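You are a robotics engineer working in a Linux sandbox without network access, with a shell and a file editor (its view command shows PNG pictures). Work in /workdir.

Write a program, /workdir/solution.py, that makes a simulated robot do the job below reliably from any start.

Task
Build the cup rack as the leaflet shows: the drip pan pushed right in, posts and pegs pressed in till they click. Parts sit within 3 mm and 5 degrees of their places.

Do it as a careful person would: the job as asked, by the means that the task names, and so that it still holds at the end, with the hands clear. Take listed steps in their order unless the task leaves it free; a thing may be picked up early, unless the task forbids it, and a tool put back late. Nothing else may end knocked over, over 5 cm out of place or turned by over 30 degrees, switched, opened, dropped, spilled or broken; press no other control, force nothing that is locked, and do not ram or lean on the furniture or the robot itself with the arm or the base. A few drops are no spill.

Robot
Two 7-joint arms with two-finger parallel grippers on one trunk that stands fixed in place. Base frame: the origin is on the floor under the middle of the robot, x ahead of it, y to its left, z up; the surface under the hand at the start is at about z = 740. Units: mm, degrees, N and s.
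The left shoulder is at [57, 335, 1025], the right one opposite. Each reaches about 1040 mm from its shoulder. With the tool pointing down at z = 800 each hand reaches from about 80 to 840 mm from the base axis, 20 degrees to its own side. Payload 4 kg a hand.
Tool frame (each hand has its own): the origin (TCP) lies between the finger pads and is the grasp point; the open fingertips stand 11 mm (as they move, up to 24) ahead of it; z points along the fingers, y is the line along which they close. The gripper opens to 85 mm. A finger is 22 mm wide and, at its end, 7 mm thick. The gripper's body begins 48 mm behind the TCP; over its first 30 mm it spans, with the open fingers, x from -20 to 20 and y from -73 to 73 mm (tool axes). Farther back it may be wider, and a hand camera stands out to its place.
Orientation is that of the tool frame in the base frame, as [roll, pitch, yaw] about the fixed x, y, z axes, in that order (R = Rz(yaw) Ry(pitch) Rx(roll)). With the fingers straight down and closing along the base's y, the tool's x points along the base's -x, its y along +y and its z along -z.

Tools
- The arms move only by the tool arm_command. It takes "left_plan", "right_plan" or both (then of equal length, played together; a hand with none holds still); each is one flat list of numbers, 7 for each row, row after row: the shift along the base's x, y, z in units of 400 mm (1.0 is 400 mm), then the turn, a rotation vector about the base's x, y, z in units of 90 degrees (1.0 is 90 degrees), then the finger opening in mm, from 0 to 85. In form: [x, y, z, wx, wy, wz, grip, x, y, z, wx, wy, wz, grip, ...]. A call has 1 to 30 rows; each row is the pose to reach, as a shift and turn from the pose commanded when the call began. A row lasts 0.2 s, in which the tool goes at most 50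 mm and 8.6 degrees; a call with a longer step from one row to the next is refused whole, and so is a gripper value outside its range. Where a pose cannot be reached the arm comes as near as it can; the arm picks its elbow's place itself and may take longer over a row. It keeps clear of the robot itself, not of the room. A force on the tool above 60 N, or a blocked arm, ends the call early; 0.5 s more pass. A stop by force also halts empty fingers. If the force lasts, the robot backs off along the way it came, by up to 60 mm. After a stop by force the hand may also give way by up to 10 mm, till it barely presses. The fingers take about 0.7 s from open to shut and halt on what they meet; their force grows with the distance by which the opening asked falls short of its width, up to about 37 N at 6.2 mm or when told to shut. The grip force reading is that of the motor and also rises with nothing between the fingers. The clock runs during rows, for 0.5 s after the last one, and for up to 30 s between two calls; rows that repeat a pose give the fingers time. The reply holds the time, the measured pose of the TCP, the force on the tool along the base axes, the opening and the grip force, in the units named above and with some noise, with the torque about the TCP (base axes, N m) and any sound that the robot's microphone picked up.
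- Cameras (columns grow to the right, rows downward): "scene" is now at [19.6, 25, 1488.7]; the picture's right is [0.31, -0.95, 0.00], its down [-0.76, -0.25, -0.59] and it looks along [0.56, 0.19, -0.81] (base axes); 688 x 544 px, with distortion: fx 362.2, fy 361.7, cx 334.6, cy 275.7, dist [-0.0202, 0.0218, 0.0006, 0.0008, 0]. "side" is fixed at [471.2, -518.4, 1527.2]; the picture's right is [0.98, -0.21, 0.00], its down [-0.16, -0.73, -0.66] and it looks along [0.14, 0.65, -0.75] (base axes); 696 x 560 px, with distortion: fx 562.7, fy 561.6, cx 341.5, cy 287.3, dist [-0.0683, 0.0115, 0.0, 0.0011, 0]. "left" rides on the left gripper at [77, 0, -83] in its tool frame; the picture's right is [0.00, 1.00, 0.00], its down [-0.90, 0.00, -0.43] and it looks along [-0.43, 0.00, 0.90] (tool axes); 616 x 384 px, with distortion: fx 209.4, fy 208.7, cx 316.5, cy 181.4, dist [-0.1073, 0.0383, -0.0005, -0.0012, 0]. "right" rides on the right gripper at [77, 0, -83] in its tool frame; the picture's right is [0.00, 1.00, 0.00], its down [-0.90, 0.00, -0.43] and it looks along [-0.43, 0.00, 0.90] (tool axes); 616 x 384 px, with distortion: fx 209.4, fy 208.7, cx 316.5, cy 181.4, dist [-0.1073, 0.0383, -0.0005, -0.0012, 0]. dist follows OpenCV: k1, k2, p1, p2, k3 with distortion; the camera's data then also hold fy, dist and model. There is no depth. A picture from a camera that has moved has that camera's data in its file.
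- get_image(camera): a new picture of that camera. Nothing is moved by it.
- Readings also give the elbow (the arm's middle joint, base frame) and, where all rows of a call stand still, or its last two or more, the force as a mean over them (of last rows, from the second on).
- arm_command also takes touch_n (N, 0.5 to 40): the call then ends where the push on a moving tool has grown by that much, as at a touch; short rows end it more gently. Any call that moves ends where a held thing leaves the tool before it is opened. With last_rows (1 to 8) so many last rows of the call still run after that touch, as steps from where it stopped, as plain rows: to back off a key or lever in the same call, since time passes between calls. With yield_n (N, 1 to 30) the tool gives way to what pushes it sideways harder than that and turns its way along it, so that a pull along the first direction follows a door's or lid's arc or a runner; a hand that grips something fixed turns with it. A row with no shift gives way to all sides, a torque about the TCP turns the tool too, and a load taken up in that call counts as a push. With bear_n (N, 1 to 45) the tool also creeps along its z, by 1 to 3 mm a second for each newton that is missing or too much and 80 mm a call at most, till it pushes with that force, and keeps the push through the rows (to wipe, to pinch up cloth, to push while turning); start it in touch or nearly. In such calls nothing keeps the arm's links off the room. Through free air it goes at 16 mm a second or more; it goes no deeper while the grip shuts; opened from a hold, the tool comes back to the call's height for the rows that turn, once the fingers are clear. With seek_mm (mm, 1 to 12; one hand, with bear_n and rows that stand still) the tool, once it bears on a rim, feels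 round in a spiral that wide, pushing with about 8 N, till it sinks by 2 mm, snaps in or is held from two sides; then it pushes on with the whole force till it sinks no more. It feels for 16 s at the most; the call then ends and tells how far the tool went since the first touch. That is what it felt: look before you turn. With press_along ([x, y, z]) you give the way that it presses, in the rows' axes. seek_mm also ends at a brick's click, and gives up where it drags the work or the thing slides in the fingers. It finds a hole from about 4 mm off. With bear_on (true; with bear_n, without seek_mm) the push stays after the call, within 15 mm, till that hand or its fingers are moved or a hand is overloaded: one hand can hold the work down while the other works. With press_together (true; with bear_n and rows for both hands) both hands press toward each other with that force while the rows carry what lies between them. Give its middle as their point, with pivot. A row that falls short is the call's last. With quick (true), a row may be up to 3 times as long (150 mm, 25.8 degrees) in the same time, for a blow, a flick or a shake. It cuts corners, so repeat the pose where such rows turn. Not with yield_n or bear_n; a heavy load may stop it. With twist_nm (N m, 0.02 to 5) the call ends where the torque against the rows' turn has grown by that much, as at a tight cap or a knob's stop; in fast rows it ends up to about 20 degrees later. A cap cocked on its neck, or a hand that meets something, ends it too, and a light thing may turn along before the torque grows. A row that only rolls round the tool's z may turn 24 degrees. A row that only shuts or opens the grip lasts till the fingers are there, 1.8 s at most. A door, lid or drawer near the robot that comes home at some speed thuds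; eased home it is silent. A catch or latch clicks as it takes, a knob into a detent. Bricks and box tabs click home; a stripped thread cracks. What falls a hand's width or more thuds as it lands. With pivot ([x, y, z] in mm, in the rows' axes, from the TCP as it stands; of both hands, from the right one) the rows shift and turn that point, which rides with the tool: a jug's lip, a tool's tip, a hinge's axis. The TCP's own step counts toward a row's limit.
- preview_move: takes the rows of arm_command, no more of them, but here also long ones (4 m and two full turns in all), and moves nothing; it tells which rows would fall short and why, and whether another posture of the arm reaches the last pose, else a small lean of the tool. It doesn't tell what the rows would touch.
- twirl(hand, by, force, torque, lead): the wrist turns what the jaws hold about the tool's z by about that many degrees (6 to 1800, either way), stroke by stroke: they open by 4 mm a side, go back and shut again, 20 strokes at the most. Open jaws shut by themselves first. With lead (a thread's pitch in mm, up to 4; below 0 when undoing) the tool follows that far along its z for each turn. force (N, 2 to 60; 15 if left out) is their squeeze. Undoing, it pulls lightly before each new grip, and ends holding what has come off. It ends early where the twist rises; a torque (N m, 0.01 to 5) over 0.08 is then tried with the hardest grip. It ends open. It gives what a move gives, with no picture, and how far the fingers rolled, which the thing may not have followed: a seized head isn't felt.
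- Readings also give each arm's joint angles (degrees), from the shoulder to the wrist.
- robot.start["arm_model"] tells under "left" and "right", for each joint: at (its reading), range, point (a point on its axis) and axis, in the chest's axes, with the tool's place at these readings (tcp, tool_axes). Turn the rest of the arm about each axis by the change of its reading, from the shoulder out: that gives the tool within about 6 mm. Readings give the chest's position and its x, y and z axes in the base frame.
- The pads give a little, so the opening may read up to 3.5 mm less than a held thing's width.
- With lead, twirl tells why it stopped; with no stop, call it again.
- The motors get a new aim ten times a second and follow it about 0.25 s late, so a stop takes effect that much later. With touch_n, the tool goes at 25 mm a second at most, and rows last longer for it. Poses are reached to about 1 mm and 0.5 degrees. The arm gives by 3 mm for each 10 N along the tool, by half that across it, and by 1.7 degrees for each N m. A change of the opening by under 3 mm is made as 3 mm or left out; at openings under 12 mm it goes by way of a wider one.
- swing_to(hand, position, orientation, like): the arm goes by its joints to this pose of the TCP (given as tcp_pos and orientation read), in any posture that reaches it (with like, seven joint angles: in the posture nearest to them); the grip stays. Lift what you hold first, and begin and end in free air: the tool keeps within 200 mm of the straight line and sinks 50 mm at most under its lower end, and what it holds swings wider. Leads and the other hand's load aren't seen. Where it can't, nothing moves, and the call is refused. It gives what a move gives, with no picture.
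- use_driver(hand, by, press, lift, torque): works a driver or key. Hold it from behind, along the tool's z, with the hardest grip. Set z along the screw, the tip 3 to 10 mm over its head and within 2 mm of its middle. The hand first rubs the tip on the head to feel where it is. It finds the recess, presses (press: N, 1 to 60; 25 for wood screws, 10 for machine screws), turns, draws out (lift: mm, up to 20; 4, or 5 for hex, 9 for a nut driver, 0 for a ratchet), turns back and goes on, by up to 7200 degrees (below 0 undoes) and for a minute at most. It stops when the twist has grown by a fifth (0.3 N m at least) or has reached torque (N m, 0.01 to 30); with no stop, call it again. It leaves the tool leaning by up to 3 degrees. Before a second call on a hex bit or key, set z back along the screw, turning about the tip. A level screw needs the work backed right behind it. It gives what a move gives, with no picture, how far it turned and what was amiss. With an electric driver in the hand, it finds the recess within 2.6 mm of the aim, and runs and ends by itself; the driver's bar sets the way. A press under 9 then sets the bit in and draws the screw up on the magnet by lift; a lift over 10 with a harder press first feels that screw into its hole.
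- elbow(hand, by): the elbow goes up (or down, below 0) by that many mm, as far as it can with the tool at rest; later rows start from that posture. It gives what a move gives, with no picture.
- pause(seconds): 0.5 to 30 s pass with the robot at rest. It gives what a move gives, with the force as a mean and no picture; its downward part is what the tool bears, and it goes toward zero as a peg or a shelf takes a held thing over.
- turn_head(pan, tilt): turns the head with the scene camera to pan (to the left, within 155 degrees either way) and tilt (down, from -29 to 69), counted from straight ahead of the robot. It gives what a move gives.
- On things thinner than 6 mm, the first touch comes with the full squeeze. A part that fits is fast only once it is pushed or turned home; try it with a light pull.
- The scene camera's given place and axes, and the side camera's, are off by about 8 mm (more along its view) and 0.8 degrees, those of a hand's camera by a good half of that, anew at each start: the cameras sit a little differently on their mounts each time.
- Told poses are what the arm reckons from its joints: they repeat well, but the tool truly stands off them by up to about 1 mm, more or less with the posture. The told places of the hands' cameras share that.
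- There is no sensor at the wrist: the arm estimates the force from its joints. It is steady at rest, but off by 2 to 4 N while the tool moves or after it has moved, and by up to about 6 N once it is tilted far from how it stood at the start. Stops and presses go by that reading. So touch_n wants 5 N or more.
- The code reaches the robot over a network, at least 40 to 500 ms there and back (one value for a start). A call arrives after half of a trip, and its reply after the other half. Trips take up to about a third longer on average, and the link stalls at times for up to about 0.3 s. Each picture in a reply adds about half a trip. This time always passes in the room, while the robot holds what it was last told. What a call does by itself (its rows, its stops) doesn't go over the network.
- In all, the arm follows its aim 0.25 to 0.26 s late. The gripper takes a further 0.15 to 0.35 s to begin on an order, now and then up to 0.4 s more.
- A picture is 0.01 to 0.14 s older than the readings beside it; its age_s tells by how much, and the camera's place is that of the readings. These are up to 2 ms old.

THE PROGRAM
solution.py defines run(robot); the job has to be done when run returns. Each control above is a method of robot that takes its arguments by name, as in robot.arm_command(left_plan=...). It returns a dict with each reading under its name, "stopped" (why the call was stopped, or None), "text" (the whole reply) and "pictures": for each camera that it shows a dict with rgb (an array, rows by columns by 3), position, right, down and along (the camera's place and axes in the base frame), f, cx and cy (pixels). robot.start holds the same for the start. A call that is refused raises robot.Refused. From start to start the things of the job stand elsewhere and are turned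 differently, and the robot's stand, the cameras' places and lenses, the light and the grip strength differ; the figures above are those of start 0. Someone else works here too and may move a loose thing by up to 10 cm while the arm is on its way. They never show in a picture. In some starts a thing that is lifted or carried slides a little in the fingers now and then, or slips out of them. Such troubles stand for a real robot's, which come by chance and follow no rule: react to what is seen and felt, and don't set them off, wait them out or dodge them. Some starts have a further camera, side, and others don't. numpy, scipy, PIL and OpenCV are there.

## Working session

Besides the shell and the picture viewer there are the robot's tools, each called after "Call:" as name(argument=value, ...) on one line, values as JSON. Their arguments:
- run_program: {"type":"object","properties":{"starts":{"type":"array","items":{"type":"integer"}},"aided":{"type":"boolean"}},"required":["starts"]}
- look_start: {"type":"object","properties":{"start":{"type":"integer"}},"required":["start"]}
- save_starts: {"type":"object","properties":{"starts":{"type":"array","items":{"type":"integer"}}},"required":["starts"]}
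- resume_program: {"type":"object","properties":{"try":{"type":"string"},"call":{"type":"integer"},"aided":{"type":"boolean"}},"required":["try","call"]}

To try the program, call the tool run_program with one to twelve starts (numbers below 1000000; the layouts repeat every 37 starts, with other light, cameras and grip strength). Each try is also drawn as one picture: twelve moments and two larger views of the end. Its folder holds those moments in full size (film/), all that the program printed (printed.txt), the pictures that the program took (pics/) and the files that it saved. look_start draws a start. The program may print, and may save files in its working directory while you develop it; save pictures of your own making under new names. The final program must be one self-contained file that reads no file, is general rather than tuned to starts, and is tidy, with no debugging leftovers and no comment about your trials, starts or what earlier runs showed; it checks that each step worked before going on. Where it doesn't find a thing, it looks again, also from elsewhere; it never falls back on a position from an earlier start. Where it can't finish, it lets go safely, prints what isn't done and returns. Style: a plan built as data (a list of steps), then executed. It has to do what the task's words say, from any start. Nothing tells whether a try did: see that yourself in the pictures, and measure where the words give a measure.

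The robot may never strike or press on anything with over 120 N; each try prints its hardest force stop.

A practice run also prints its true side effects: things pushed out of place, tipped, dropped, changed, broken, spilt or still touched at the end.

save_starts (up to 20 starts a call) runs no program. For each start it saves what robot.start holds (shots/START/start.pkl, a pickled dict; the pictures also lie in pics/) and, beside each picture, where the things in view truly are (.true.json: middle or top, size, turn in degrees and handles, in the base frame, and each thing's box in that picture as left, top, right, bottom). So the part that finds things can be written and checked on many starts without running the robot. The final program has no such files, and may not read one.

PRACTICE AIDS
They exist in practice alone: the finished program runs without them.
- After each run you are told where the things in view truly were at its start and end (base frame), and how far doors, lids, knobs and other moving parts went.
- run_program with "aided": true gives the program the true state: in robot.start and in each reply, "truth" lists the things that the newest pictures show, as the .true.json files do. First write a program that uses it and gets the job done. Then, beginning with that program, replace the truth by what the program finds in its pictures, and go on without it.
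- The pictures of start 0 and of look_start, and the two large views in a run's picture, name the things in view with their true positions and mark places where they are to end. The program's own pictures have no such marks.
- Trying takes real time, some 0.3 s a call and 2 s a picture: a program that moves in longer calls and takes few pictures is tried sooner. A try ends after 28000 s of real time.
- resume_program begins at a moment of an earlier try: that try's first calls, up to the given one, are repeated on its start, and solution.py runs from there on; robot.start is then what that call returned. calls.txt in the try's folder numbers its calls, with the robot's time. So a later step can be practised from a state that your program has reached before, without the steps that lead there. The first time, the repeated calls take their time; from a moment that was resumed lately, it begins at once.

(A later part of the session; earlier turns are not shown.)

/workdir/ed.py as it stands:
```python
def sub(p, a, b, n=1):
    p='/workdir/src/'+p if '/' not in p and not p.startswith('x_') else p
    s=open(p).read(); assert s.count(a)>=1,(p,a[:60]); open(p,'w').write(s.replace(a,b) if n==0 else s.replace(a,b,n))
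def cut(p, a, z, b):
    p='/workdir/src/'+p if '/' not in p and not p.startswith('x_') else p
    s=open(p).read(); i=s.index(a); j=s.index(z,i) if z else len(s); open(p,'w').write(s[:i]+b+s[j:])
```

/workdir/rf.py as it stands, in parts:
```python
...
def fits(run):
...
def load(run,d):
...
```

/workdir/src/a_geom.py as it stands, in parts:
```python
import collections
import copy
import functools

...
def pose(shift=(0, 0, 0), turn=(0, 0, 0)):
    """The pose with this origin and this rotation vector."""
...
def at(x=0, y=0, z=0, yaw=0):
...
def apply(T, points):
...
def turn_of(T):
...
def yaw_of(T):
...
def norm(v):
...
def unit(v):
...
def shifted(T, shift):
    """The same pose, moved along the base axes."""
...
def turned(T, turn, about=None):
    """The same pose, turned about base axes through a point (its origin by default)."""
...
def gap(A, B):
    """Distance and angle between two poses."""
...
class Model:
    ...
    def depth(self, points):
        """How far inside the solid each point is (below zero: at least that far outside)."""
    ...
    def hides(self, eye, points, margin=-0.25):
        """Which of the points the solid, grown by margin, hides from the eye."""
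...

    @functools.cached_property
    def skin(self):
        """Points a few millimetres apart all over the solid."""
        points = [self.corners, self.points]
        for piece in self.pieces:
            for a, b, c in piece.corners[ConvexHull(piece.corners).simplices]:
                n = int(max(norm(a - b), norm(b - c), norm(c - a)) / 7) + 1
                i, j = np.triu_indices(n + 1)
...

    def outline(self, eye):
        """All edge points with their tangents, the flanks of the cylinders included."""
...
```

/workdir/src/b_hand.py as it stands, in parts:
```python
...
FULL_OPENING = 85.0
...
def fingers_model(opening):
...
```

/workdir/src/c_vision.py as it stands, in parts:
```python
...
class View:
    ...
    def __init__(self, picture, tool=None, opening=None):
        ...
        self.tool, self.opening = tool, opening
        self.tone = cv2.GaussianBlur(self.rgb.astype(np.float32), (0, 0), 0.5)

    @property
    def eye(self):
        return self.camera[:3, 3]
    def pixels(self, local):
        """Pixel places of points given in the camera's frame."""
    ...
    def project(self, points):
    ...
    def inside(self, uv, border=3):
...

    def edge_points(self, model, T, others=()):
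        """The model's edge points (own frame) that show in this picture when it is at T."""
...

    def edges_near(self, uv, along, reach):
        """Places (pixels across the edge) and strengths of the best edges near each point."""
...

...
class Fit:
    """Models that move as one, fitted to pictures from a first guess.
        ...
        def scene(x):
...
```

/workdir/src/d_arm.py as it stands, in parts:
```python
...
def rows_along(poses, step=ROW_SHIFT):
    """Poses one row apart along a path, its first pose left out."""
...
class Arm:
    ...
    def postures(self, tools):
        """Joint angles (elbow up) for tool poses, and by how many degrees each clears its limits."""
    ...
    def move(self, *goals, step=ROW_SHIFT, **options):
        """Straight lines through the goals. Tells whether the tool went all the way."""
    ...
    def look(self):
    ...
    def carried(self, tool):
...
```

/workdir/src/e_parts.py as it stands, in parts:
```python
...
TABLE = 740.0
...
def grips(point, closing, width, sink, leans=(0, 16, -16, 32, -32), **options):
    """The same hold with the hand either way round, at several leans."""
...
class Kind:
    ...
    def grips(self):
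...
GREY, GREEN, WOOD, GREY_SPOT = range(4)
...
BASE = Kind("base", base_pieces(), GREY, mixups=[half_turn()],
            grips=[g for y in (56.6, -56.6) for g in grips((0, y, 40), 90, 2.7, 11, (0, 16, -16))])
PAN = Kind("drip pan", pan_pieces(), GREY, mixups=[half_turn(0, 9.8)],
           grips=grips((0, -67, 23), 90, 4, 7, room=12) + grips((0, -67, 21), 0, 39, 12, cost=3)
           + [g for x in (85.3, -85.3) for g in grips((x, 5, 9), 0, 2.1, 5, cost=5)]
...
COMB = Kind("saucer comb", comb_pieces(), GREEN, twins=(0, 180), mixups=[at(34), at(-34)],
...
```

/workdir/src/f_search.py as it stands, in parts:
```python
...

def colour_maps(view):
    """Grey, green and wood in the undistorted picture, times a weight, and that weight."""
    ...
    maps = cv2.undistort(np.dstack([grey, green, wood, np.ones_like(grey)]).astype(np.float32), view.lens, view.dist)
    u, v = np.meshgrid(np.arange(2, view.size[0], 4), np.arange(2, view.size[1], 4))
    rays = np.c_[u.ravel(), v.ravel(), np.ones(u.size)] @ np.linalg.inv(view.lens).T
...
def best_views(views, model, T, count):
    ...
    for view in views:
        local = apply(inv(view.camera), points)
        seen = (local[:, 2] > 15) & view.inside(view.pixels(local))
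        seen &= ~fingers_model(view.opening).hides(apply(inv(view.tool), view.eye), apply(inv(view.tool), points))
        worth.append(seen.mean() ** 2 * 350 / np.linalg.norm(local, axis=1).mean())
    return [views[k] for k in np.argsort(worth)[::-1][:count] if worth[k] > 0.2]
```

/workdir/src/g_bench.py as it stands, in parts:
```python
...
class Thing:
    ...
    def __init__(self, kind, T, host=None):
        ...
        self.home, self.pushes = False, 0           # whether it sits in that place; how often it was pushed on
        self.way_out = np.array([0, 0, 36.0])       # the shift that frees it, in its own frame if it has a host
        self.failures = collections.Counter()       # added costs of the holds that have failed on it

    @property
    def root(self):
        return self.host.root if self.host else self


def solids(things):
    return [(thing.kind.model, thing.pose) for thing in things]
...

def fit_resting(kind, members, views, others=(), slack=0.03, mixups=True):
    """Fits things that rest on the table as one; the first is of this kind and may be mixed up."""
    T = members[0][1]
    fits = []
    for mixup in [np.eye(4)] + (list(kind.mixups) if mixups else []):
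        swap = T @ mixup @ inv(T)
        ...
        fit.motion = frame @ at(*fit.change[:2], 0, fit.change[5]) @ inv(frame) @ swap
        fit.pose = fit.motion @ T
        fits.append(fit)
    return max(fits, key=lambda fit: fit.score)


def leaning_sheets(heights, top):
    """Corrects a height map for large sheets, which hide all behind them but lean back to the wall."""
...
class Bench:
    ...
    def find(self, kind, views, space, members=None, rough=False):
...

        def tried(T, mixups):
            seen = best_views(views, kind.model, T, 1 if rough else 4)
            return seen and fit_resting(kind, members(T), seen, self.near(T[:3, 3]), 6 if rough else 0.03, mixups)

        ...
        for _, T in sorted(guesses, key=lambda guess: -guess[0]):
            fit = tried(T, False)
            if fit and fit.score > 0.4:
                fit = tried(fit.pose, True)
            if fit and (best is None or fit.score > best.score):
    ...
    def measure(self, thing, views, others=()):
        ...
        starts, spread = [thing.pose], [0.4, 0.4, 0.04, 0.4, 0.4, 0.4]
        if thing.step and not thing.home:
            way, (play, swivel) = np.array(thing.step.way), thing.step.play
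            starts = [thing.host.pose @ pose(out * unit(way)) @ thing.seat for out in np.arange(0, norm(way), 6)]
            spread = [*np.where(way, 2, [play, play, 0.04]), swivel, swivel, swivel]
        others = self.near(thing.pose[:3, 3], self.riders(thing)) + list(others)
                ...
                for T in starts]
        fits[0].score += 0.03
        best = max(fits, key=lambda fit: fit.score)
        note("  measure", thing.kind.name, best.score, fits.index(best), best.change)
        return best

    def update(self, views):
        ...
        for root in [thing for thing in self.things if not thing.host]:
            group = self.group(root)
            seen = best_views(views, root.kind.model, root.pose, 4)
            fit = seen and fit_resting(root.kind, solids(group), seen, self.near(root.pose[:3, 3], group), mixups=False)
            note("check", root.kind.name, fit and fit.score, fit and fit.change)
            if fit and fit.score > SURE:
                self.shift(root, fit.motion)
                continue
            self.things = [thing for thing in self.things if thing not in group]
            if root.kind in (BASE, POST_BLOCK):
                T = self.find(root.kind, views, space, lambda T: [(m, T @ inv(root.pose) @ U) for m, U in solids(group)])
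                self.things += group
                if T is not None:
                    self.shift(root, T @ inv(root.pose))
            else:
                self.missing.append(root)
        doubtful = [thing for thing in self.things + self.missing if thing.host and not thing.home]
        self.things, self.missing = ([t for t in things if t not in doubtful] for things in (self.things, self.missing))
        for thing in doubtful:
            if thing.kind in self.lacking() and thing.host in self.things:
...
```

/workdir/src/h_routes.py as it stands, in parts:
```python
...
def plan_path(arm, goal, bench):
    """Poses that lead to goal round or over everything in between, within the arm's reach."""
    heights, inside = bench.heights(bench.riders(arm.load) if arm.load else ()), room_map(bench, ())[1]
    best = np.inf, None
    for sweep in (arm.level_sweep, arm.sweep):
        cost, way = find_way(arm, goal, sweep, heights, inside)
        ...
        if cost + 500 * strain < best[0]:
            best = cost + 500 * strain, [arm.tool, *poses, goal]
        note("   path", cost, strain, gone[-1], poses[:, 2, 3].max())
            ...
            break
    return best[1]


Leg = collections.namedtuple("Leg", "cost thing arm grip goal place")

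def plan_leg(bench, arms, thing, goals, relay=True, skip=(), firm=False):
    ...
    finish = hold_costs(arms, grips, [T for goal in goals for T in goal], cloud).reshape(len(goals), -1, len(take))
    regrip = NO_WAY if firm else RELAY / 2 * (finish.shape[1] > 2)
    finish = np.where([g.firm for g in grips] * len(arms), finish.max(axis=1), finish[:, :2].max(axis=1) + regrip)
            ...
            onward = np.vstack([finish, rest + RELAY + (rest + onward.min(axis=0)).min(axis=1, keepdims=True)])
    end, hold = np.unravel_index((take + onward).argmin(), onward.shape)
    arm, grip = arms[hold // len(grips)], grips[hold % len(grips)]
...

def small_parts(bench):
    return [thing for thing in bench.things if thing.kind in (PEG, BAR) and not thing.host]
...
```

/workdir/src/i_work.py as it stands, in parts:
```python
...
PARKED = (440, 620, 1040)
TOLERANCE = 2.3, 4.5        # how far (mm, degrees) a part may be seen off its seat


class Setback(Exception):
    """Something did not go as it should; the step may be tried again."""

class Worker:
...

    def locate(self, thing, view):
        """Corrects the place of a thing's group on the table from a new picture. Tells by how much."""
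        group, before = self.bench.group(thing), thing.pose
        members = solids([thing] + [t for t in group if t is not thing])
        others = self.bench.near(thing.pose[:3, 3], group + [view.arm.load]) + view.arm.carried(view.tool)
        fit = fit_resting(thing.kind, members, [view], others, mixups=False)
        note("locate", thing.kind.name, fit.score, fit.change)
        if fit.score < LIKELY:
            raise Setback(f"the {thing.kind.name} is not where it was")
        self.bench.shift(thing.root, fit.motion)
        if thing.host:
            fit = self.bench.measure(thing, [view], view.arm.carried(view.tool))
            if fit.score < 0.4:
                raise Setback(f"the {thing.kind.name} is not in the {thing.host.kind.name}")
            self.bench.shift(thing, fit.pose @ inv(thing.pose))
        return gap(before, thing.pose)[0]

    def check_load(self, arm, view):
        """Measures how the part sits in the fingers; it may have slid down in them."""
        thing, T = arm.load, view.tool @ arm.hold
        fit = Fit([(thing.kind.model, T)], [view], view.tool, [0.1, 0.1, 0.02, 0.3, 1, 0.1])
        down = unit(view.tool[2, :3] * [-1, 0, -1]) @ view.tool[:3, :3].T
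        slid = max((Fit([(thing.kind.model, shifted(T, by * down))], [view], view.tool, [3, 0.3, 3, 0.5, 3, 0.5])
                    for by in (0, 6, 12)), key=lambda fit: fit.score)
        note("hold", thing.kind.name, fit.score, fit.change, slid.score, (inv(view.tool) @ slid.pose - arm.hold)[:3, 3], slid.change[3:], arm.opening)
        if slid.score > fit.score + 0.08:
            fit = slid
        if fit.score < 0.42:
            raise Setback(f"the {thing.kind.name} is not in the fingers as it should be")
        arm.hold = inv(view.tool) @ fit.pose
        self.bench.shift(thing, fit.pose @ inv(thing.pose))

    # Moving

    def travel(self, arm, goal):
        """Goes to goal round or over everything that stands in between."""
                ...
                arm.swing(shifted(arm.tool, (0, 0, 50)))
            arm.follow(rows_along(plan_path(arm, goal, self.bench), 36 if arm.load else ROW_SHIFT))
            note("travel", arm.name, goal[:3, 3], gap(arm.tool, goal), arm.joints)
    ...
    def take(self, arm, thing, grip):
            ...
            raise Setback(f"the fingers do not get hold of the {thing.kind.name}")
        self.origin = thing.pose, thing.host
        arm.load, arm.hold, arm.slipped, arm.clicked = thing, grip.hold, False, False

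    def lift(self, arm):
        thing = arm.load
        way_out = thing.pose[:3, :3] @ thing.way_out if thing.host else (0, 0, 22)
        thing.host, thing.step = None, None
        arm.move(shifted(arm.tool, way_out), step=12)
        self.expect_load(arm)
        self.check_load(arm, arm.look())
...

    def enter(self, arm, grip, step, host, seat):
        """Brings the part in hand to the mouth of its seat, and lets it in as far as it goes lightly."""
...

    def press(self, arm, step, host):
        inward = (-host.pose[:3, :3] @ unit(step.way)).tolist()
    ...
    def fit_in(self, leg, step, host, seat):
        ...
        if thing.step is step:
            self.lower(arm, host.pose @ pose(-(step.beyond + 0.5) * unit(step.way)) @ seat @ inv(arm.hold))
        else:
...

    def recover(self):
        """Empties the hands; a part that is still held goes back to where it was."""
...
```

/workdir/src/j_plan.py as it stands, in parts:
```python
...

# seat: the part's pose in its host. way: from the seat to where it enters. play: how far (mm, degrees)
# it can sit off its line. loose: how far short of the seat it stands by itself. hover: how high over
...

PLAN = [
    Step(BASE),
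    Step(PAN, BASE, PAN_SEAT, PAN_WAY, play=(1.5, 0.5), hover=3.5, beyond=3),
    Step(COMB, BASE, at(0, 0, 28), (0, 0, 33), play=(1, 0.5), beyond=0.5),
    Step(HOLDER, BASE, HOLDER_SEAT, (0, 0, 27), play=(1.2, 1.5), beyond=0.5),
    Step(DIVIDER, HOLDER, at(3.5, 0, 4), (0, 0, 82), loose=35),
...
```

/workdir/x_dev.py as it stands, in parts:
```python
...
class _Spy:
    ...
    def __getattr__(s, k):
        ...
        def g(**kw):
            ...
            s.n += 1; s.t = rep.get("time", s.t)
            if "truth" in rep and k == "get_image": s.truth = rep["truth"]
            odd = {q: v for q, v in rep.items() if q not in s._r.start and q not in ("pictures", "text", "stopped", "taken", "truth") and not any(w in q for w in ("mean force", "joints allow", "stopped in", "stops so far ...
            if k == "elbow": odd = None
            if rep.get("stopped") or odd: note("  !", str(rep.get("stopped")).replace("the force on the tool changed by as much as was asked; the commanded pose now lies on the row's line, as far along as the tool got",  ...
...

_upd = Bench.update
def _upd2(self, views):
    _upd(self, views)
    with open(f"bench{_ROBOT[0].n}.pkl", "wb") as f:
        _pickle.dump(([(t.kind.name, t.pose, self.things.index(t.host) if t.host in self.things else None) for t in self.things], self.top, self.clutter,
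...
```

View /workdir/v/a.png

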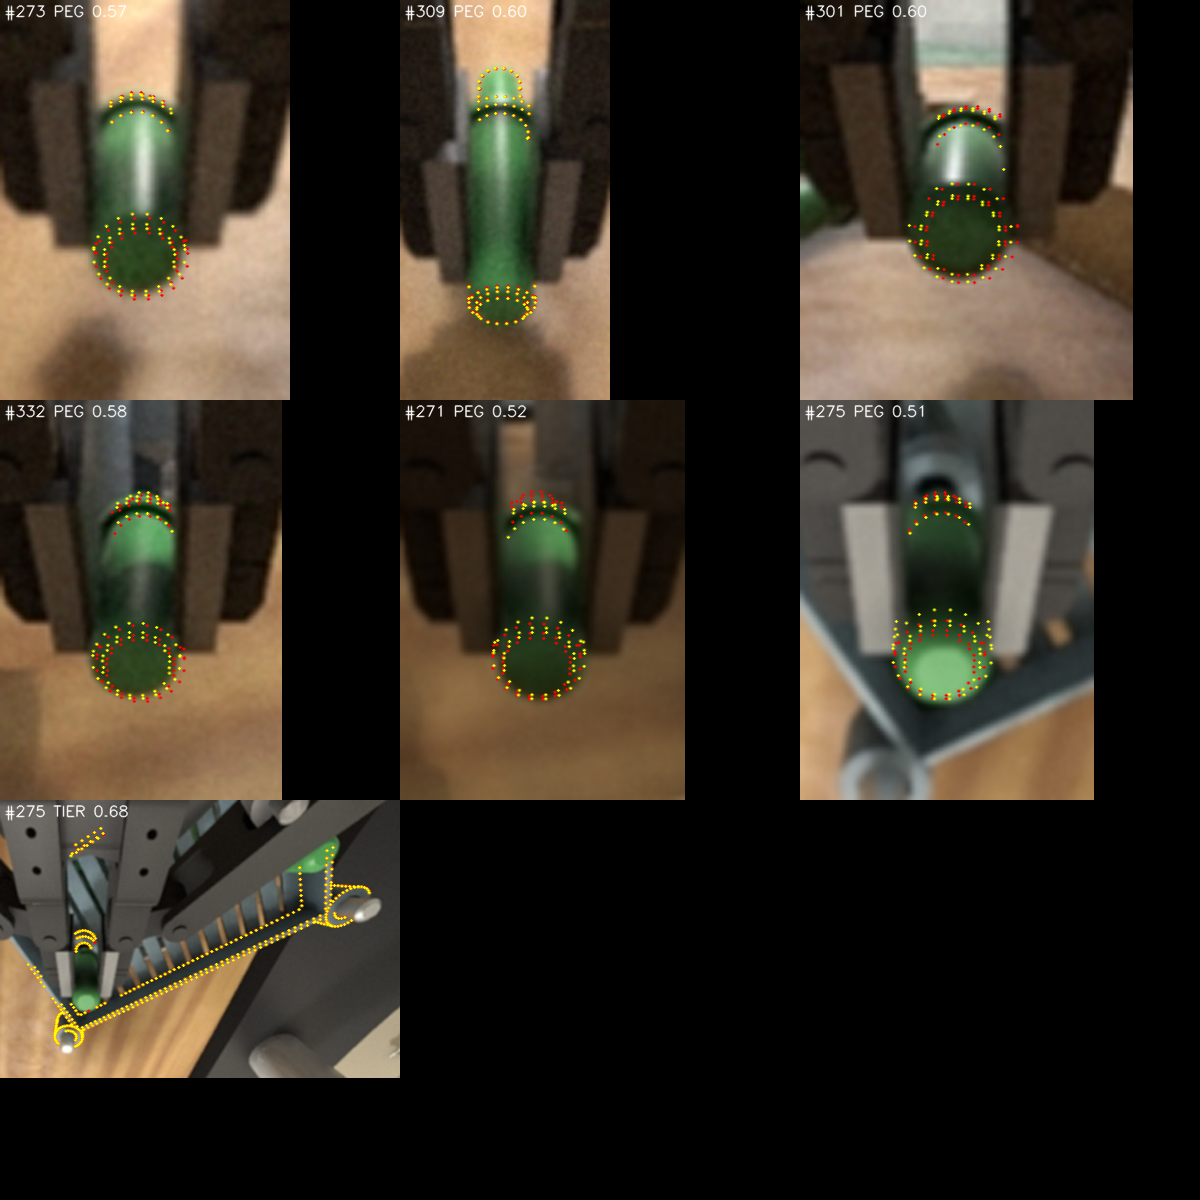

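```bash
cd /workdir && for d in runs/013*; do awk -v d=${d#runs/013_} '/ leg /{k=$4; sk=""; n=0} /since the first touch/{sk="SEEK"} /: touch/{n++} / enter /{print k, $4, sk, n; n=0}' $d/log.txt; done | sort -k1,1 -k2,2n | awk '{a[$1]=a[$1]" "$2 ($3=="SEEK"?"S":"")} END{for(k in a) print k,a[k]}'; python3 - <<'E'
import json,glob
f=sorted(glob.glob('/workdir/shots/*/pics/*scene.true.json'))[0]
d=json.load(open(f)); d=d['things'] if isinstance(d,dict) else d
for t in d:
    if t['name'] in('cup peg','chopstick holder'): print(json.dumps(t)[:400])
E
sed -n 1,12p dev.py
```

```text
divider  -0.77 -0.30 0.06 0.69 5.46
saucer  0.26 0.31S 0.44 0.56 0.76 1.35 1.58 11.45 13.39
drip  -4.21 -3.05 -2.60 -2.50 -2.44 -2.39 -2.14 -2.06 -1.45
carrying  -0.26 -0.14 -0.04 0.48 1.29 4.11
upper  0.50 0.61 0.76 1.01
chopstick  -0.45 0.93 1.16 1.27 1.46 18.19S 31.90S 33.14S
peg  0.92 1.46 1.50 1.57 1.67 1.89 1.98 2.00 2.16 3.01 3.37 4.80 9.42 9.43 9.45
post  -1.71S -0.11 0.01 0.11 0.12 0.24 0.30 0.49 0.50 0.70 0.89 1.06 1.11 1.12 1.21 1.26 1.40 1.43 1.94 14.59S 14.69S 14.78S
{"name": "chopstick holder", "centre": [775.0, -207.0, 780.0], "size": [54.0, 86.0, 80.0], "yaw": 83.0, "tilt": 0, "foot_top_z": [740.0, 820.0], "box": [490, 218, 523, 259]}
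{"name": "cup peg", "centre": [479.0, -68.0, 748.0], "size": [18.0, 18.0, 64.0], "yaw": 54.0, "tilt": 93, "foot_top_z": [736.0, 760.0], "box": [427, 311, 444, 331]}
{"name": "cup peg", "centre": [451.0, -114.0, 748.0], "size": [18.0, 18.0, 64.0], "yaw": 139.0, "tilt": 93, "foot_top_z": [736.0, 760.0], "box": [445, 324, 462, 350]}
{"name": "cup peg", "centre": [473.0, -195.0, 748.0], "size": [18.0, 18.0, 64.0], "yaw": -166.0, "tilt": 93, "foot_top_z": [736.0, 760.0], "box": [476, 334, 505, 345]}
"""development helpers"""
import json, glob, os, sys, pickle, numpy as np, cv2
def src(*names):
    g = {}
    for n in names: exec(compile(open(f'/workdir/src/{n}.py').read(), n, 'exec'), g)
    return g
def loadpic(f):
    f = f[:-4] if f.endswith('.png') else f
    c = json.load(open(f+'.json'))
    for k in ('position','right','down','along','dist'): c[k]=np.array(c[k],float)
    c['rgb']=cv2.imread(f+'.png')[:,:,::-1].copy()
    return c
```

```bash
cd /workdir && cp -r src src_013 && python3 - <<'E'
from ed import *
# --- colour check for green parts
cut('f_search.py','def colour_maps(view):','    u, v = np.meshgrid','''def colours(view):
    """How grey, green and wooden each pixel is."""
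    if view.colours is None:
        c = chroma(view) - view.arm.wood
        green = ramp(-c.sum(axis=2), 0.25, 0.5)
        grey = ramp(c[..., 1] - c[..., 0], 0.3, 0.5) * (1 - green)
        wood = (1 - green - grey) * (1 - ramp(c[..., 0], 0.15, 0.25))
        view.colours = np.dstack([grey, green, wood]).astype(np.float32)
    return view.colours


def colour_match(kind, T, views, others):
    """How well the pictures show a green part's colour where it should be (at most 1)."""
    if kind.colour != GREEN:
        return 1.0
    shown = [np.ones(5)]
    for view in views:
        points = apply(T, kind.model.core)
        u, v = view.project(points[view.shows(points, [(m, U, 1.0) for m, U in others])]).round().astype(int).T
        shown.append(colours(view)[v, u, GREEN])
    return min(1.0, 0.15 + np.concatenate(shown).mean())


def colour_maps(view):
    """Grey, green and wood in the undistorted picture, times a weight, and that weight."""
    maps = cv2.undistort(np.pad(colours(view), ((0, 0), (0, 0), (0, 1)), constant_values=1), view.lens, view.dist)
''')
sub('c_vision.py','''(0, 0), 0.5)

''','''(0, 0), 0.5)
        self.colours = None

''')
cut('c_vision.py','    def edge_points(self','    def edges_near','''    def shows(self, points, blockers):
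        """Which of the points lie in the picture, hidden neither by the fingers nor by a (model, pose, margin)."""
        local = apply(inv(self.camera), points)
        shown = (local[:, 2] > 15) & self.inside(self.pixels(local))
        for model, T, margin in [(fingers_model(self.opening), self.tool, 1.0), *blockers]:
            shown[shown] = ~model.hides(apply(inv(T), self.eye), apply(inv(T), points[shown]), margin)
        return shown

    def edge_points(self, model, T, others=()):
        """The model's edge points (own frame) that show in this picture when it is at T."""
        points, tangents = model.outline(apply(inv(T), self.eye))
        shown = self.shows(apply(T, points), [(model, T, -0.25)] + [(m, U, 0.3) for m, U in others])
        return points[shown], tangents[shown]

''')
cut('f_search.py','''        local = apply(inv(view.camera), points)
        seen =''','    return [views[k]','''        worth.append(view.shows(points, []).mean() ** 2 * 350 / np.linalg.norm(points - view.eye, axis=1).mean())
''')
sub('a_geom.py','''    def outline(self''','''    @functools.cached_property
    def core(self):
        """Points well inside the solid."""
        points = np.random.default_rng(0).uniform(self.low, self.high, (20000, 3))
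        return points[self.depth(points) > 0.9][:150]

    def outline(self''')
sub('g_bench.py','''        fit.pose = fit.motion @ T
''','''        fit.pose = fit.motion @ T
        fit.score *= colour_match(kind, fit.pose, views, [(m, fit.motion @ U) for m, U in members[1:]] + list(others))
''')
sub('g_bench.py','''        fits[0].score += 0.03
''','''        fits[0].score += 0.03
        for fit in fits:
            fit.score *= colour_match(thing.kind, fit.pose, views, others)
''')
sub('g_bench.py','''spread = [*np.where(way, 2, [play, play, 0.04]), swivel, swivel, swivel]''','''spread = [*np.where(way, 2, [play, play, 0.3]), swivel, swivel, swivel]''')
# --- the base is found again the way round that it stood
sub('g_bench.py','''    @property
    def root(self):''','''    @property
    def on_its_way(self):
        return self.step is not None and not self.home

    @property
    def root(self):''')
cut('g_bench.py','''            group = self.group(root)
            seen''','''            else:
                self.missing.append(root)''','''            group = self.group(root)
            members = solids(thing for thing in group if not thing.on_its_way)
            seen = best_views(views, root.kind.model, root.pose, 4)
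            fit = seen and fit_resting(root.kind, members, seen, self.near(root.pose[:3, 3], group), mixups=False)
            note("check", root.kind.name, fit and fit.score, fit and fit.change)
            if fit and fit.score > SURE:
                self.shift(root, fit.motion)
                continue
            self.things = [thing for thing in self.things if thing not in group]
            if len(group) > 1 and root.kind in (BASE, POST_BLOCK):
                T = self.find(root.kind, views, space, lambda T: [(m, T @ inv(root.pose) @ U) for m, U in members])
                self.things += group
                if T is not None:
                    turned_round = T[:3, 0] @ root.pose[:3, 0] < 0
                    self.shift(root, (T @ root.kind.mixups[0] if turned_round else T) @ inv(root.pose))
            elif root.kind is POST_BLOCK:
                self.things.append(root)
''')
sub('g_bench.py','if thing.step and not thing.home:','if thing.on_its_way:')
# --- steps
cut('j_plan.py','# seat: the','PLAN = [','''# seat: the part's pose in its host. way: from the seat to where it enters. via: from there to where it is
# let down beside the host. bias: how far off its line it is led. play: how far (mm, degrees) it can sit
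# off that line. loose: how far short of the seat it stands by itself. beyond: how far past the seat the
# hand aims. press: with how many newtons it then bears. clicks: a click must be heard.
Step = collections.namedtuple("Step", "kind host seat way via bias play loose beyond press clicks",
                              defaults=(None, None, None, (0, 0, 0), (0, 0, 0), (0.3, 0.3), 0, 0, 0, False))

''')
sub('j_plan.py','play=(1.5, 0.5), hover=3.5,','bias=(0, 0, 3.5), play=(1.5, 0.5),')
sub('j_plan.py','(0, 0, 27), play=(1.2, 1.5)','(0, 0, 27), via=(20, 0, 0), bias=(-1.3, 0, 0), play=(1.2, 1.5)')
E
grep -n "class View" -A6 src/c_vision.py | head -3; grep -n "View(" src/*.py
```

```text
7:class View:
8-    """A picture with the pose of its camera, and of the hand that carries the camera."""
9-
src/d_arm.py:49:        self.mount = inv(self.tool) @ View(start["pictures"][name]).told
src/d_arm.py:150:        view = View(self.robot.get_image(camera=self.name)["pictures"][self.name], opening=self.opening)
```

```bash
cd /workdir && python3 - <<'E'
from ed import *
sub('g_bench.py','''            elif root.kind is POST_BLOCK:
''','''            elif len(group) == 1 and root.kind in (POST_BLOCK, DIVIDER_BLOCK):
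''')
sub('i_work.py','''TOLERANCE = 2.3, 4.5        # how far (mm, degrees) a part may be seen off its seat
''','''TOLERANCE = 2.3, 4.5        # how far (mm, degrees) a part may be seen off its seat
# Where round a mouth a part is tried; between the lists the hand looks again.
SPOTS = [[(radius * np.cos(a), radius * np.sin(a), 0) for a in np.linspace(0, 2 * np.pi, count, False)]
         for radius, count in ((0, 1), (0, 1), (1.8, 5), (3.6, 8))]
''')
cut('i_work.py','    def locate(self','    # Moving','''    def locate(self, thing, view):
        """Corrects the place of a thing's group on the table from a new picture. Tells by how much."""
        group, before = self.bench.group(thing), thing.pose
        members = solids([thing] + [t for t in group if t is not thing and not t.on_its_way])
        others = self.bench.near(thing.pose[:3, 3], group + [view.arm.load]) + view.arm.carried(view.tool)
        fit = fit_resting(thing.kind, members, [view], others, mixups=len(group) == 1 and not thing.step)
        note("locate", thing.kind.name, fit.score, fit.change)
        if fit.score < LIKELY:
            raise Setback(f"the {thing.kind.name} is not where it was")
        self.bench.shift(thing.root, fit.motion)
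        if thing.host:
            fit = self.bench.measure(thing, [view], view.arm.carried(view.tool))
            if fit.score < 0.4:
                raise Setback(f"the {thing.kind.name} is not in the {thing.host.kind.name}")
            self.bench.shift(thing, fit.pose @ inv(thing.pose))
        return max(gap(before, thing.pose))

    def check_load(self, arm, view, knocked=False):
        """Measures how the part sits in the fingers: it may have slid down, or swivelled at a knock."""
        thing, pads, fits = arm.load, view.tool @ at(z=12), []
        down = unit(view.tool[2, :3] * [-1, 0, -1]) @ view.tool[:3, :3].T
        for slide, swivel in [(by, 0) for by in (0, 2, 6, 12)] + [(0, by) for by in range(-36, 37, 6) if knocked]:
            T = turned(shifted(view.tool @ arm.hold, slide * down), swivel * pads[:3, 1], pads[:3, 3])
            spread = [0.3] * 3 + [1] * 3 if len(fits) > 3 else [0.12, 0.12, 1 if slide else 0.12] + [0.08] * 3
            fits.append(Fit([(thing.kind.model, T)], [view], level_frame(pads), spread))
        fit = fits[np.argmax([fit.score - 0.06 * (k > 0) - 0.06 * (k > 3) for k, fit in enumerate(fits)])]
        note("hold", thing.kind.name, fits[0].score, fits.index(fit), fit.score, (inv(view.tool) @ fit.pose - arm.hold)[:3, 3], turn_of(inv(view.tool) @ fit.pose @ inv(arm.hold)), arm.opening)
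        if fit.score < 0.4:
            if not knocked:
                return self.check_load(arm, view, knocked=True)
            raise Setback(f"the {thing.kind.name} is not in the fingers as it should be")
        arm.hold = inv(view.tool) @ fit.pose
        self.bench.shift(thing, fit.pose @ inv(thing.pose))

''')
sub('i_work.py','''        self.origin = thing.pose, thing.host
        arm.load, arm.hold, arm.slipped, arm.clicked = thing, grip.hold, False, False
''','''        miss = inv(arm.tool) @ goal
        arm.hold = pose(miss[:3, 3] * [1, 0, 1], turn_of(miss) * [0, 1, 0]) @ grip.hold
        arm.load, arm.slipped, arm.clicked, self.origin = thing, False, False, (thing.pose, thing.host)
''')
cut('i_work.py','    def enter(self','    def press(','''    def feel_in(self, arm, tool_at, depth, spots):
        """Tries the part in hand at spots round a mouth, and tells whether it went in.

        tool_at(out, aside) is the tool's pose with the part that far out, and that far off its line.
        """
        out = depth
        for aside in spots:
            arm.move(tool_at(out, aside), step=10)
            short = self.lower(arm, tool_at(0, aside))
            note("enter", short, np.array(aside), arm.force, arm.clicked)
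            if arm.clicked or short < min(12, depth / 2.3):
                return True
            out = max(depth, short + 4)
            arm.move(tool_at(out, aside), step=10)
        return False

    def enter(self, arm, grip, step, host, seat):
        """Brings the part in hand to the mouth of its seat, and lets it in as far as it goes lightly."""
        stop = -step.beyond if grip.firm else step.loose
        depth = norm(step.way) - stop

        def tool_at(out, aside):
            return host.pose @ pose((stop + out) * unit(step.way) + step.bias + aside) @ seat @ inv(arm.hold)

        self.travel(arm, self.vantage(arm, host, tool_at(depth, step.via)))
        view = arm.look()
        self.check_load(arm, view)
        self.locate(host, view)
        if gap(arm.tool, tool_at(depth, step.via))[0] > 40:
            self.travel(arm, shifted(tool_at(depth, step.via), (0, 0, 25)))
        for spots in SPOTS:
            self.lower(arm, tool_at(depth, step.via))
            view = arm.look()
            self.check_load(arm, view, knocked=spots is not SPOTS[0])
            if self.in_sight(arm, host, view.tool) > 100:
                self.locate(host, view)
            if self.feel_in(arm, tool_at, depth, spots):
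                return
        raise Setback(f"the {step.kind.name} does not go in")

''')
sub('i_work.py','''pose(-(step.beyond + 0.5) * unit(step.way)) @ seat''','''pose(np.divide(step.bias, 3) - (step.beyond + 0.5) * unit(step.way)) @ seat''')
cut('i_work.py','    def recover(self','    # Steps','''    def put_back(self, arm):
        """Lets the part in hand down where it came from, or else at a place that is easier to reach."""
        thing, (origin, host) = arm.load, self.origin
        with contextlib.suppress(Setback):
            self.check_load(arm, arm.look(), knocked=True)
        if host:
            way_out = origin[:3, :3] @ thing.way_out

            def tool_at(out, aside):
                return shifted(origin @ inv(arm.hold), out * unit(way_out) + aside)

            self.travel(arm, tool_at(norm(way_out), (0, 0, 0)))
            self.feel_in(arm, tool_at, norm(way_out), SPOTS[0] + SPOTS[2] + SPOTS[3])
            return host
        tools = np.array([origin] + rest_places(self.bench, thing)) @ inv(arm.hold)
        cloud = self.bench.cloud([thing])
        costs = reach_costs(arm, tools) + [room_cost(T, arm.opening, cloud) + np.dot(gap(arm.tool, T), (0.05, 0.1))
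                                           for T in tools]
        self.travel(arm, shifted(tools[costs.argmin()], (0, 0, 16)))
        self.lower(arm, tools[costs.argmin()], 5)

    def recover(self):
        """Empties the hands."""
        for arm in self.arms:
            if arm.load:
                host = arm.load.host
                try:
                    if not arm.slipped and not host:
                        host = self.put_back(arm)
                except (Setback, self.robot.Refused):
                    if not arm.slipped:
                        self.lower(arm, shifted(arm.tool, (0, 0, TABLE + 25 - arm.tool[2, 3])), 5)
                finally:
                    self.let_go(arm, min(FULL_OPENING, arm.opening + 16), arm.tool @ arm.hold, host)

''')
sub('a_geom.py','import copy\n','import contextlib\nimport copy\n')
# --- carry check
sub('h_routes.py','''    """Poses that lead to goal round or over everything in between, within the arm's reach."""''',
'''    """Poses that lead to goal round or over everything in between, and by how much they overstrain the arm."""''')
sub('h_routes.py','''    best = np.inf, None
''','''    best = np.inf, None, None
''')
sub('h_routes.py','best = cost + 500 * strain, [arm.tool, *poses, goal]','best = cost + 500 * strain, [arm.tool, *poses, goal], strain')
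sub('h_routes.py','    return best[1]\n','    return best[1:]\n')
sub('i_work.py','rows_along(plan_path(arm, goal, self.bench), 36','rows_along(plan_path(arm, goal, self.bench)[0], 36')
cut('h_routes.py','''    end, hold = np.unravel_index''','def small_parts','''    total, ends = take + onward, [goal[0] for goal in goals] + places
    for _ in range(12):
        end, hold = np.unravel_index(total.argmin(), total.shape)
        arm, grip = arms[hold // len(grips)], grips[hold % len(grips)]
        if total[end, hold] >= NO_WAY or firm or can_carry(bench, arm, thing, grip, ends[end]):
            break
        total[:, hold] += 2 * RELAY
    if end < len(goals):
        return Leg(total[end, hold], thing, arm, grip, end, None)
    return Leg(total[end, hold], thing, arm, grip, None, ends[end])


''')
sub('h_routes.py','''Leg = collections''','''def can_carry(bench, arm, thing, grip, place):
    """Whether the arm reaches all the way, were it to carry a part by this grip."""
    arm = copy.copy(arm)
    arm.load, arm.hold, arm.opening, arm.grip = thing, grip.hold, grip.width, 0
    arm.tool = shifted(thing.pose @ grip.pose, thing.lift)
    arm.joints = arm.postures([arm.tool])[0][0]
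    return plan_path(arm, shifted(place @ inv(grip.hold), (0, 0, 16)), bench)[1] < 8


Leg = collections''')
sub('g_bench.py','''    @property
    def root(self):''','''    @property
    def lift(self):
        """The shift that frees it."""
        return self.pose[:3, :3] @ self.way_out if self.host else np.array([0, 0, 22.0])

    @property
    def root(self):''')
sub('g_bench.py',"# the shift that frees it, in its own frame if it has a host","# the shift that frees it from a host, in its own frame")
sub('i_work.py','''        way_out = thing.pose[:3, :3] @ thing.way_out if thing.host else (0, 0, 22)
        thing.host, thing.step = None, None
        arm.move(shifted(arm.tool, way_out), step=12)
''','''        goal, thing.host, thing.step = shifted(arm.tool, thing.lift), None, None
        arm.move(goal, step=12)
''')
sub('h_routes.py','regrip = NO_WAY if firm else RELAY / 2 *','regrip = NO_WAY if firm else 2 * RELAY *')
E
cat t12.py | head -60
```

```text
from off import *
G=src('a_geom','b_hand','c_vision','d_arm','e_parts','f_search','g_bench','h_routes','i_work','j_plan'); 
import off; off.__dict__.update(G); globals().update(G)
off.NAMES={'cup rack base':BASE,'upper tier':TIER,'drip pan':PAN,'chopstick holder':HOLDER,'saucer comb':COMB,'carrying bar':BAR}
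off.KINDS={k.name:k for k in (BASE,PAN,COMB,HOLDER,DIVIDER,POST,TIER,PEG,BAR,POST_BLOCK,DIVIDER_BLOCK)}
G['note']=lambda *a:None
class W(Worker):
    def __init__(s,k,paths=False): s.arms=arms_of(k); s.bench=bench_of(k); s.out=[]; s.paths=[] if paths else None
    def go(s,arm,goal):
        if s.paths is not None:
            t=time.time(); P=np.array(plan_path(arm,goal,s.bench)); s.paths.append((arm.load and arm.load.kind.name,P,s.bench.heights([arm.load]),time.time()-t,arm.postures(P)[1].min(), arm.load and np.array([apply(T@arm.hold,arm.load.kind.model.corners)[:,2].min()-740 for T in P])))
        arm.tool=goal; arm.joints=arm.postures([goal])[0][0]
    def pick(s,leg):
        arm,thing,grip=leg.arm,leg.thing,leg.grip
        for o in s.arms:
            if o is not arm: o.tool=at(440,o.side*620,1040,o.side*90)@DOWN; o.joints=o.postures([o.tool])[0][0]
        arm.grip=arm.opening=grip.opening; s.go(arm,thing.pose@grip.pose@HOVER); arm.opening=grip.width; arm.grip=0
        arm.tool=shifted(thing.pose@grip.pose,(0,0,36 if thing.host else 22))
        arm.load,arm.hold=thing,grip.hold; thing.host=None; s.out.append(f'{thing.kind.name.split()[-1][:4]}:{arm.name[0]}{lean_of(thing.pose@grip.pose):.0f}')
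    def bring(s,leg,place):
        s.pick(leg); s.go(leg.arm,shifted(place@inv(leg.arm.hold),(0,0,16))); leg.thing.pose=place; s.out[-1]+='>'; leg.arm.load=None; leg.arm.tool=shifted(leg.arm.tool,(0,0,44))
    def fit_in(s,leg,step,host,seat):
        t=leg.thing; again=t.step is step
        if not again: s.pick(leg); s.go(leg.arm,shifted(host.pose@pose(step.way)@seat@inv(leg.arm.hold),(0,0,25))); leg.arm.load=None
        t.pose=host.pose@seat; t.host=host; t.step=step; t.seat=seat; t.home=leg.grip.firm; leg.arm.tool=t.pose@leg.grip.pose@HOVER
        s.out[-1]+=f'+{leg.cost:.0f}' if again else f'/{lean_of(t.pose@leg.grip.pose):.0f}({leg.cost:.0f})'
    def play(s):
        for st in PLAN:
            try: s.do(st)
            except Setback as e: s.out.append('FAIL '+str(e)); break
        return s
if __name__=='__main__':
  for k in map(int,sys.argv[1:]):
    t=time.time(); w=W(k).play()
    print(k,f'{time.time()-t:.0f}s',' '.join(w.out),flush=True)
```

```bash
cd /workdir && python3 - <<'E'
from ed import *
sub('g_bench.py','''slack=0.03, mixups=True):
    """Fits things that rest on the table as one; the first is of this kind and may be mixed up."""''','''slack=0.03, trust=1.0):
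    """Fits things that rest on the table as one. The first is of this kind; it is taken to have been
    mixed up if that fits better by more than trust."""''')
sub('g_bench.py','(list(kind.mixups) if mixups else [])','(list(kind.mixups) if trust < 1 else [])')
sub('g_bench.py','''    return max(fits, key=lambda fit: fit.score)


def leaning''','''    return max(fits, key=lambda fit: fit.score + trust * (fit is fits[0]))


def leaning''')
sub('g_bench.py','def tried(T, mixups):','def tried(T, trust):')
sub('g_bench.py','6 if rough else 0.03, mixups)','6 if rough else 0.03, trust)')
sub('g_bench.py','fit = tried(T, False)','fit = tried(T, 1)')
sub('g_bench.py','''fit.score > 0.4:
                fit = tried(fit.pose, True)''','''fit.score > 0.36:
                fit = tried(fit.pose, 0)''')
sub('g_bench.py',', group), mixups=False)',', group))')
sub('i_work.py','mixups=len(group) == 1 and not thing.step)','trust=0.06 if len(group) == 1 and not thing.step else 1)')
E
cat > x_drop.py <<'E'

# development only: lets go of loads on purpose
_follow = follow
_DROP = dict(rng=None, n=0, last=None)
def follow(paths, **options):
    arm, poses = next(iter(paths.items()))
    if _DROP["rng"] is None: _DROP["rng"] = np.random.default_rng(int(abs(arm.robot.start["left_tcp_pos"][0] * 10 + arm.robot.start["right_tcp_pos"][1] * 1000)) + SEED)
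    rng = _DROP["rng"]
    if len(paths) == 1 and arm.load and not options and len(poses) > 1 and arm.grip == 0 and not arm.load.host and _DROP["n"] < MOST:
        if rng.random() < RATE.get(arm.load.kind, 0.1) * len(poses) / 28 / (1 + 3 * (_DROP["last"] is arm.load.kind)):
            k = rng.integers(1, len(poses) + 1)
            _follow({arm: poses[:k]})
            arm.grip = min(85, arm.opening + 14); _follow({arm: [arm.tool] * 2}); arm.grip = 0; _follow({arm: [arm.tool]})
            arm.slipped = True; arm.reply["stopped"] = "injected"; _DROP["n"] += 1; _DROP["last"] = arm.load.kind
            return False
    return _follow(paths, **options)
SEED, MOST, TRIES = 0, 6, 3
RATE = {BASE: .1, PAN: .15, COMB: .3, HOLDER: .35, DIVIDER: .4, POST: .2, TIER: .4, PEG: .2, BAR: .4}
E
python3 - <<'E'
from ed import *
sub('x_dev.py','''_upd = Bench.update''','''_upd = Bench.update
def _dump_truth():
    tr = getattr(_ROBOT[0], "truths", {})
    return dict(tr)''')
sub('x_dev.py','''            if "truth" in rep and k == "get_image": s.truth = rep["truth"]''','''            if "truth" in rep and k == "get_image":
                s.truth = rep["truth"]
                with open("truth.pkl", "ab") as f: _pickle.dump((s.n, s.truth), f)''')
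cut('x_dev.py','def _dump_truth','def _upd2','')
E
sed -i 's/P=np.array(plan_path(arm,goal,s.bench))/P=np.array(plan_path(arm,goal,s.bench)[0])/' t12.py; (timeout 550 python3 t12.py 20 6 > /tmp/a.txt 2>&1 &) ; timeout 550 python3 t12.py 18 14; sleep 5; cat /tmp/a.txt
```

```text
18 81s bar:l0> base:l16> pan:r0> pan:l16/16(7) comb:l16/16(1) hold:r28/28(510) divi:r16/16(5) post:l16/16(1) post:r16/16(1) post:r0/0(0) post:r0/0(0) tier:l0/0(0) peg:l32> peg:l0/0(0) peg:r32> peg:l0/0(0) peg:r32> peg:r0/0(0) bar:l0/0(0) bar:l0/0(0)
14 79s bar:l0> base:l16> pan:r16> pan:l0/0(16) comb:l32/32(30) hold:r0/0(2) divi:r16/16(5) post:r16/16(1) post:r0/0(0) post:l16/16(1) post:r0/0(0) tier:l0/0(0) peg:r32> peg:r0/0(0) peg:l0> peg:r45> peg:r0/0(0) peg:l58> peg:l0/0(0) bar:l16/16(1) bar:l16/16(1)
20 72s base:l16> pan:r16> pan:l16/16(7) comb:l32/32(32) hold:r16/16(1) divi:l16/16(5) post:l0/0(0) post:l16/16(1) post:r0/0(0) post:r0/0(0) tier:l0/0(0) peg:l32> peg:l0/0(0) peg:r32> peg:l0/0(0) peg:l0> peg:r45> peg:l0/0(0) bar:l0/0(0) bar:l16/16(1)
6 75s base:l16> pan:l16> pan:r0/0(17) comb:l32/32(30) hold:r32/32(14) divi:l16/16(5) post:r0/0(0) post:l16/16(1) post:r0/0(0) post:r16/16(1) tier:l0/0(0) peg:r32> peg:l0/0(0) peg:l0> peg:r45> peg:l0/0(0) FAIL there is no way to bring the peg to its place
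```

```bash
cd /workdir && cat > t18.py <<'E'
from t12 import *
import collections
k=int(sys.argv[1]); kind=G[sys.argv[2]]
w=W(k); b=w.bench
for th in b.all(kind):
    cloud=b.cloud([th]); print(th.pose[:3,3].round(),round(yaw_of(th.pose)))
    rows=[]
    for arm in w.arms:
        tools=np.array([th.pose@g.pose for g in kind.grips]); rc=reach_costs(arm,tools)
        for g,T,r in zip(kind.grips,tools,rc):
            if r<NO_WAY: rows.append((round(r+room_cost(T,g.opening,cloud)+g.cost),round(r),arm.name,g.pose[:3,3].round().tolist(),round(lean_of(T))))
    for r in sorted(rows)[:4]: print('  ',r)
    print('   reachable',len(rows))
h=b.heights(); im=np.dstack([np.clip(h*1.5,0,255),np.clip(b.clutter*1.5,0,255),b.top*70]).astype(np.uint8)
cv2.imwrite(f'v/h{k}.png',cv2.resize(im[::-1,::-1],None,fx=2.4,fy=2.4,interpolation=0))
E
python3 t18.py 6 PEG & python3 t18.py 18 HOLDER > /tmp/a.txt; wait; cat /tmp/a.txt; python3 -c "
import cv2,numpy as np
cv2.imwrite('v/a.png',np.vstack([cv2.imread('v/h6.png'),cv2.imread('v/h18.png')]))"
```

```text
[509. -52. 750.] -77
   (1000, 0, 'left', [18.0, 0.0, 43.0], 0)
   (1000, 0, 'left', [18.0, 0.0, 43.0], 0)
   (1000, 0, 'right', [18.0, 0.0, 43.0], 0)
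   (1000, 0, 'right', [18.0, 0.0, 43.0], 0)
   reachable 44
[ 469. -128.  750.] 127
   (0, 0, 'left', [18.0, 0.0, 43.0], 0)
   (0, 0, 'right', [18.0, 0.0, 43.0], 0)
   (0, 0, 'right', [18.0, 0.0, 43.0], 0)
   (3, 3, 'right', [21.0, 0.0, 56.0], 32)
   reachable 39
[ 433. -136.  750.] -34
   (5, 0, 'right', [19.0, 0.0, 56.0], 0)
   (6, 0, 'left', [18.0, 0.0, 43.0], 0)
   (6, 0, 'right', [18.0, 0.0, 43.0], 0)
   (6, 0, 'right', [18.0, 0.0, 43.0], 0)
   reachable 24
[ 931. -209.  740.] 27
   (22, 20, 'right', [-5.0, 42.0, 87.0], 28)
   (23, 20, 'right', [-5.0, 42.0, 87.0], 28)
   reachable 2
```

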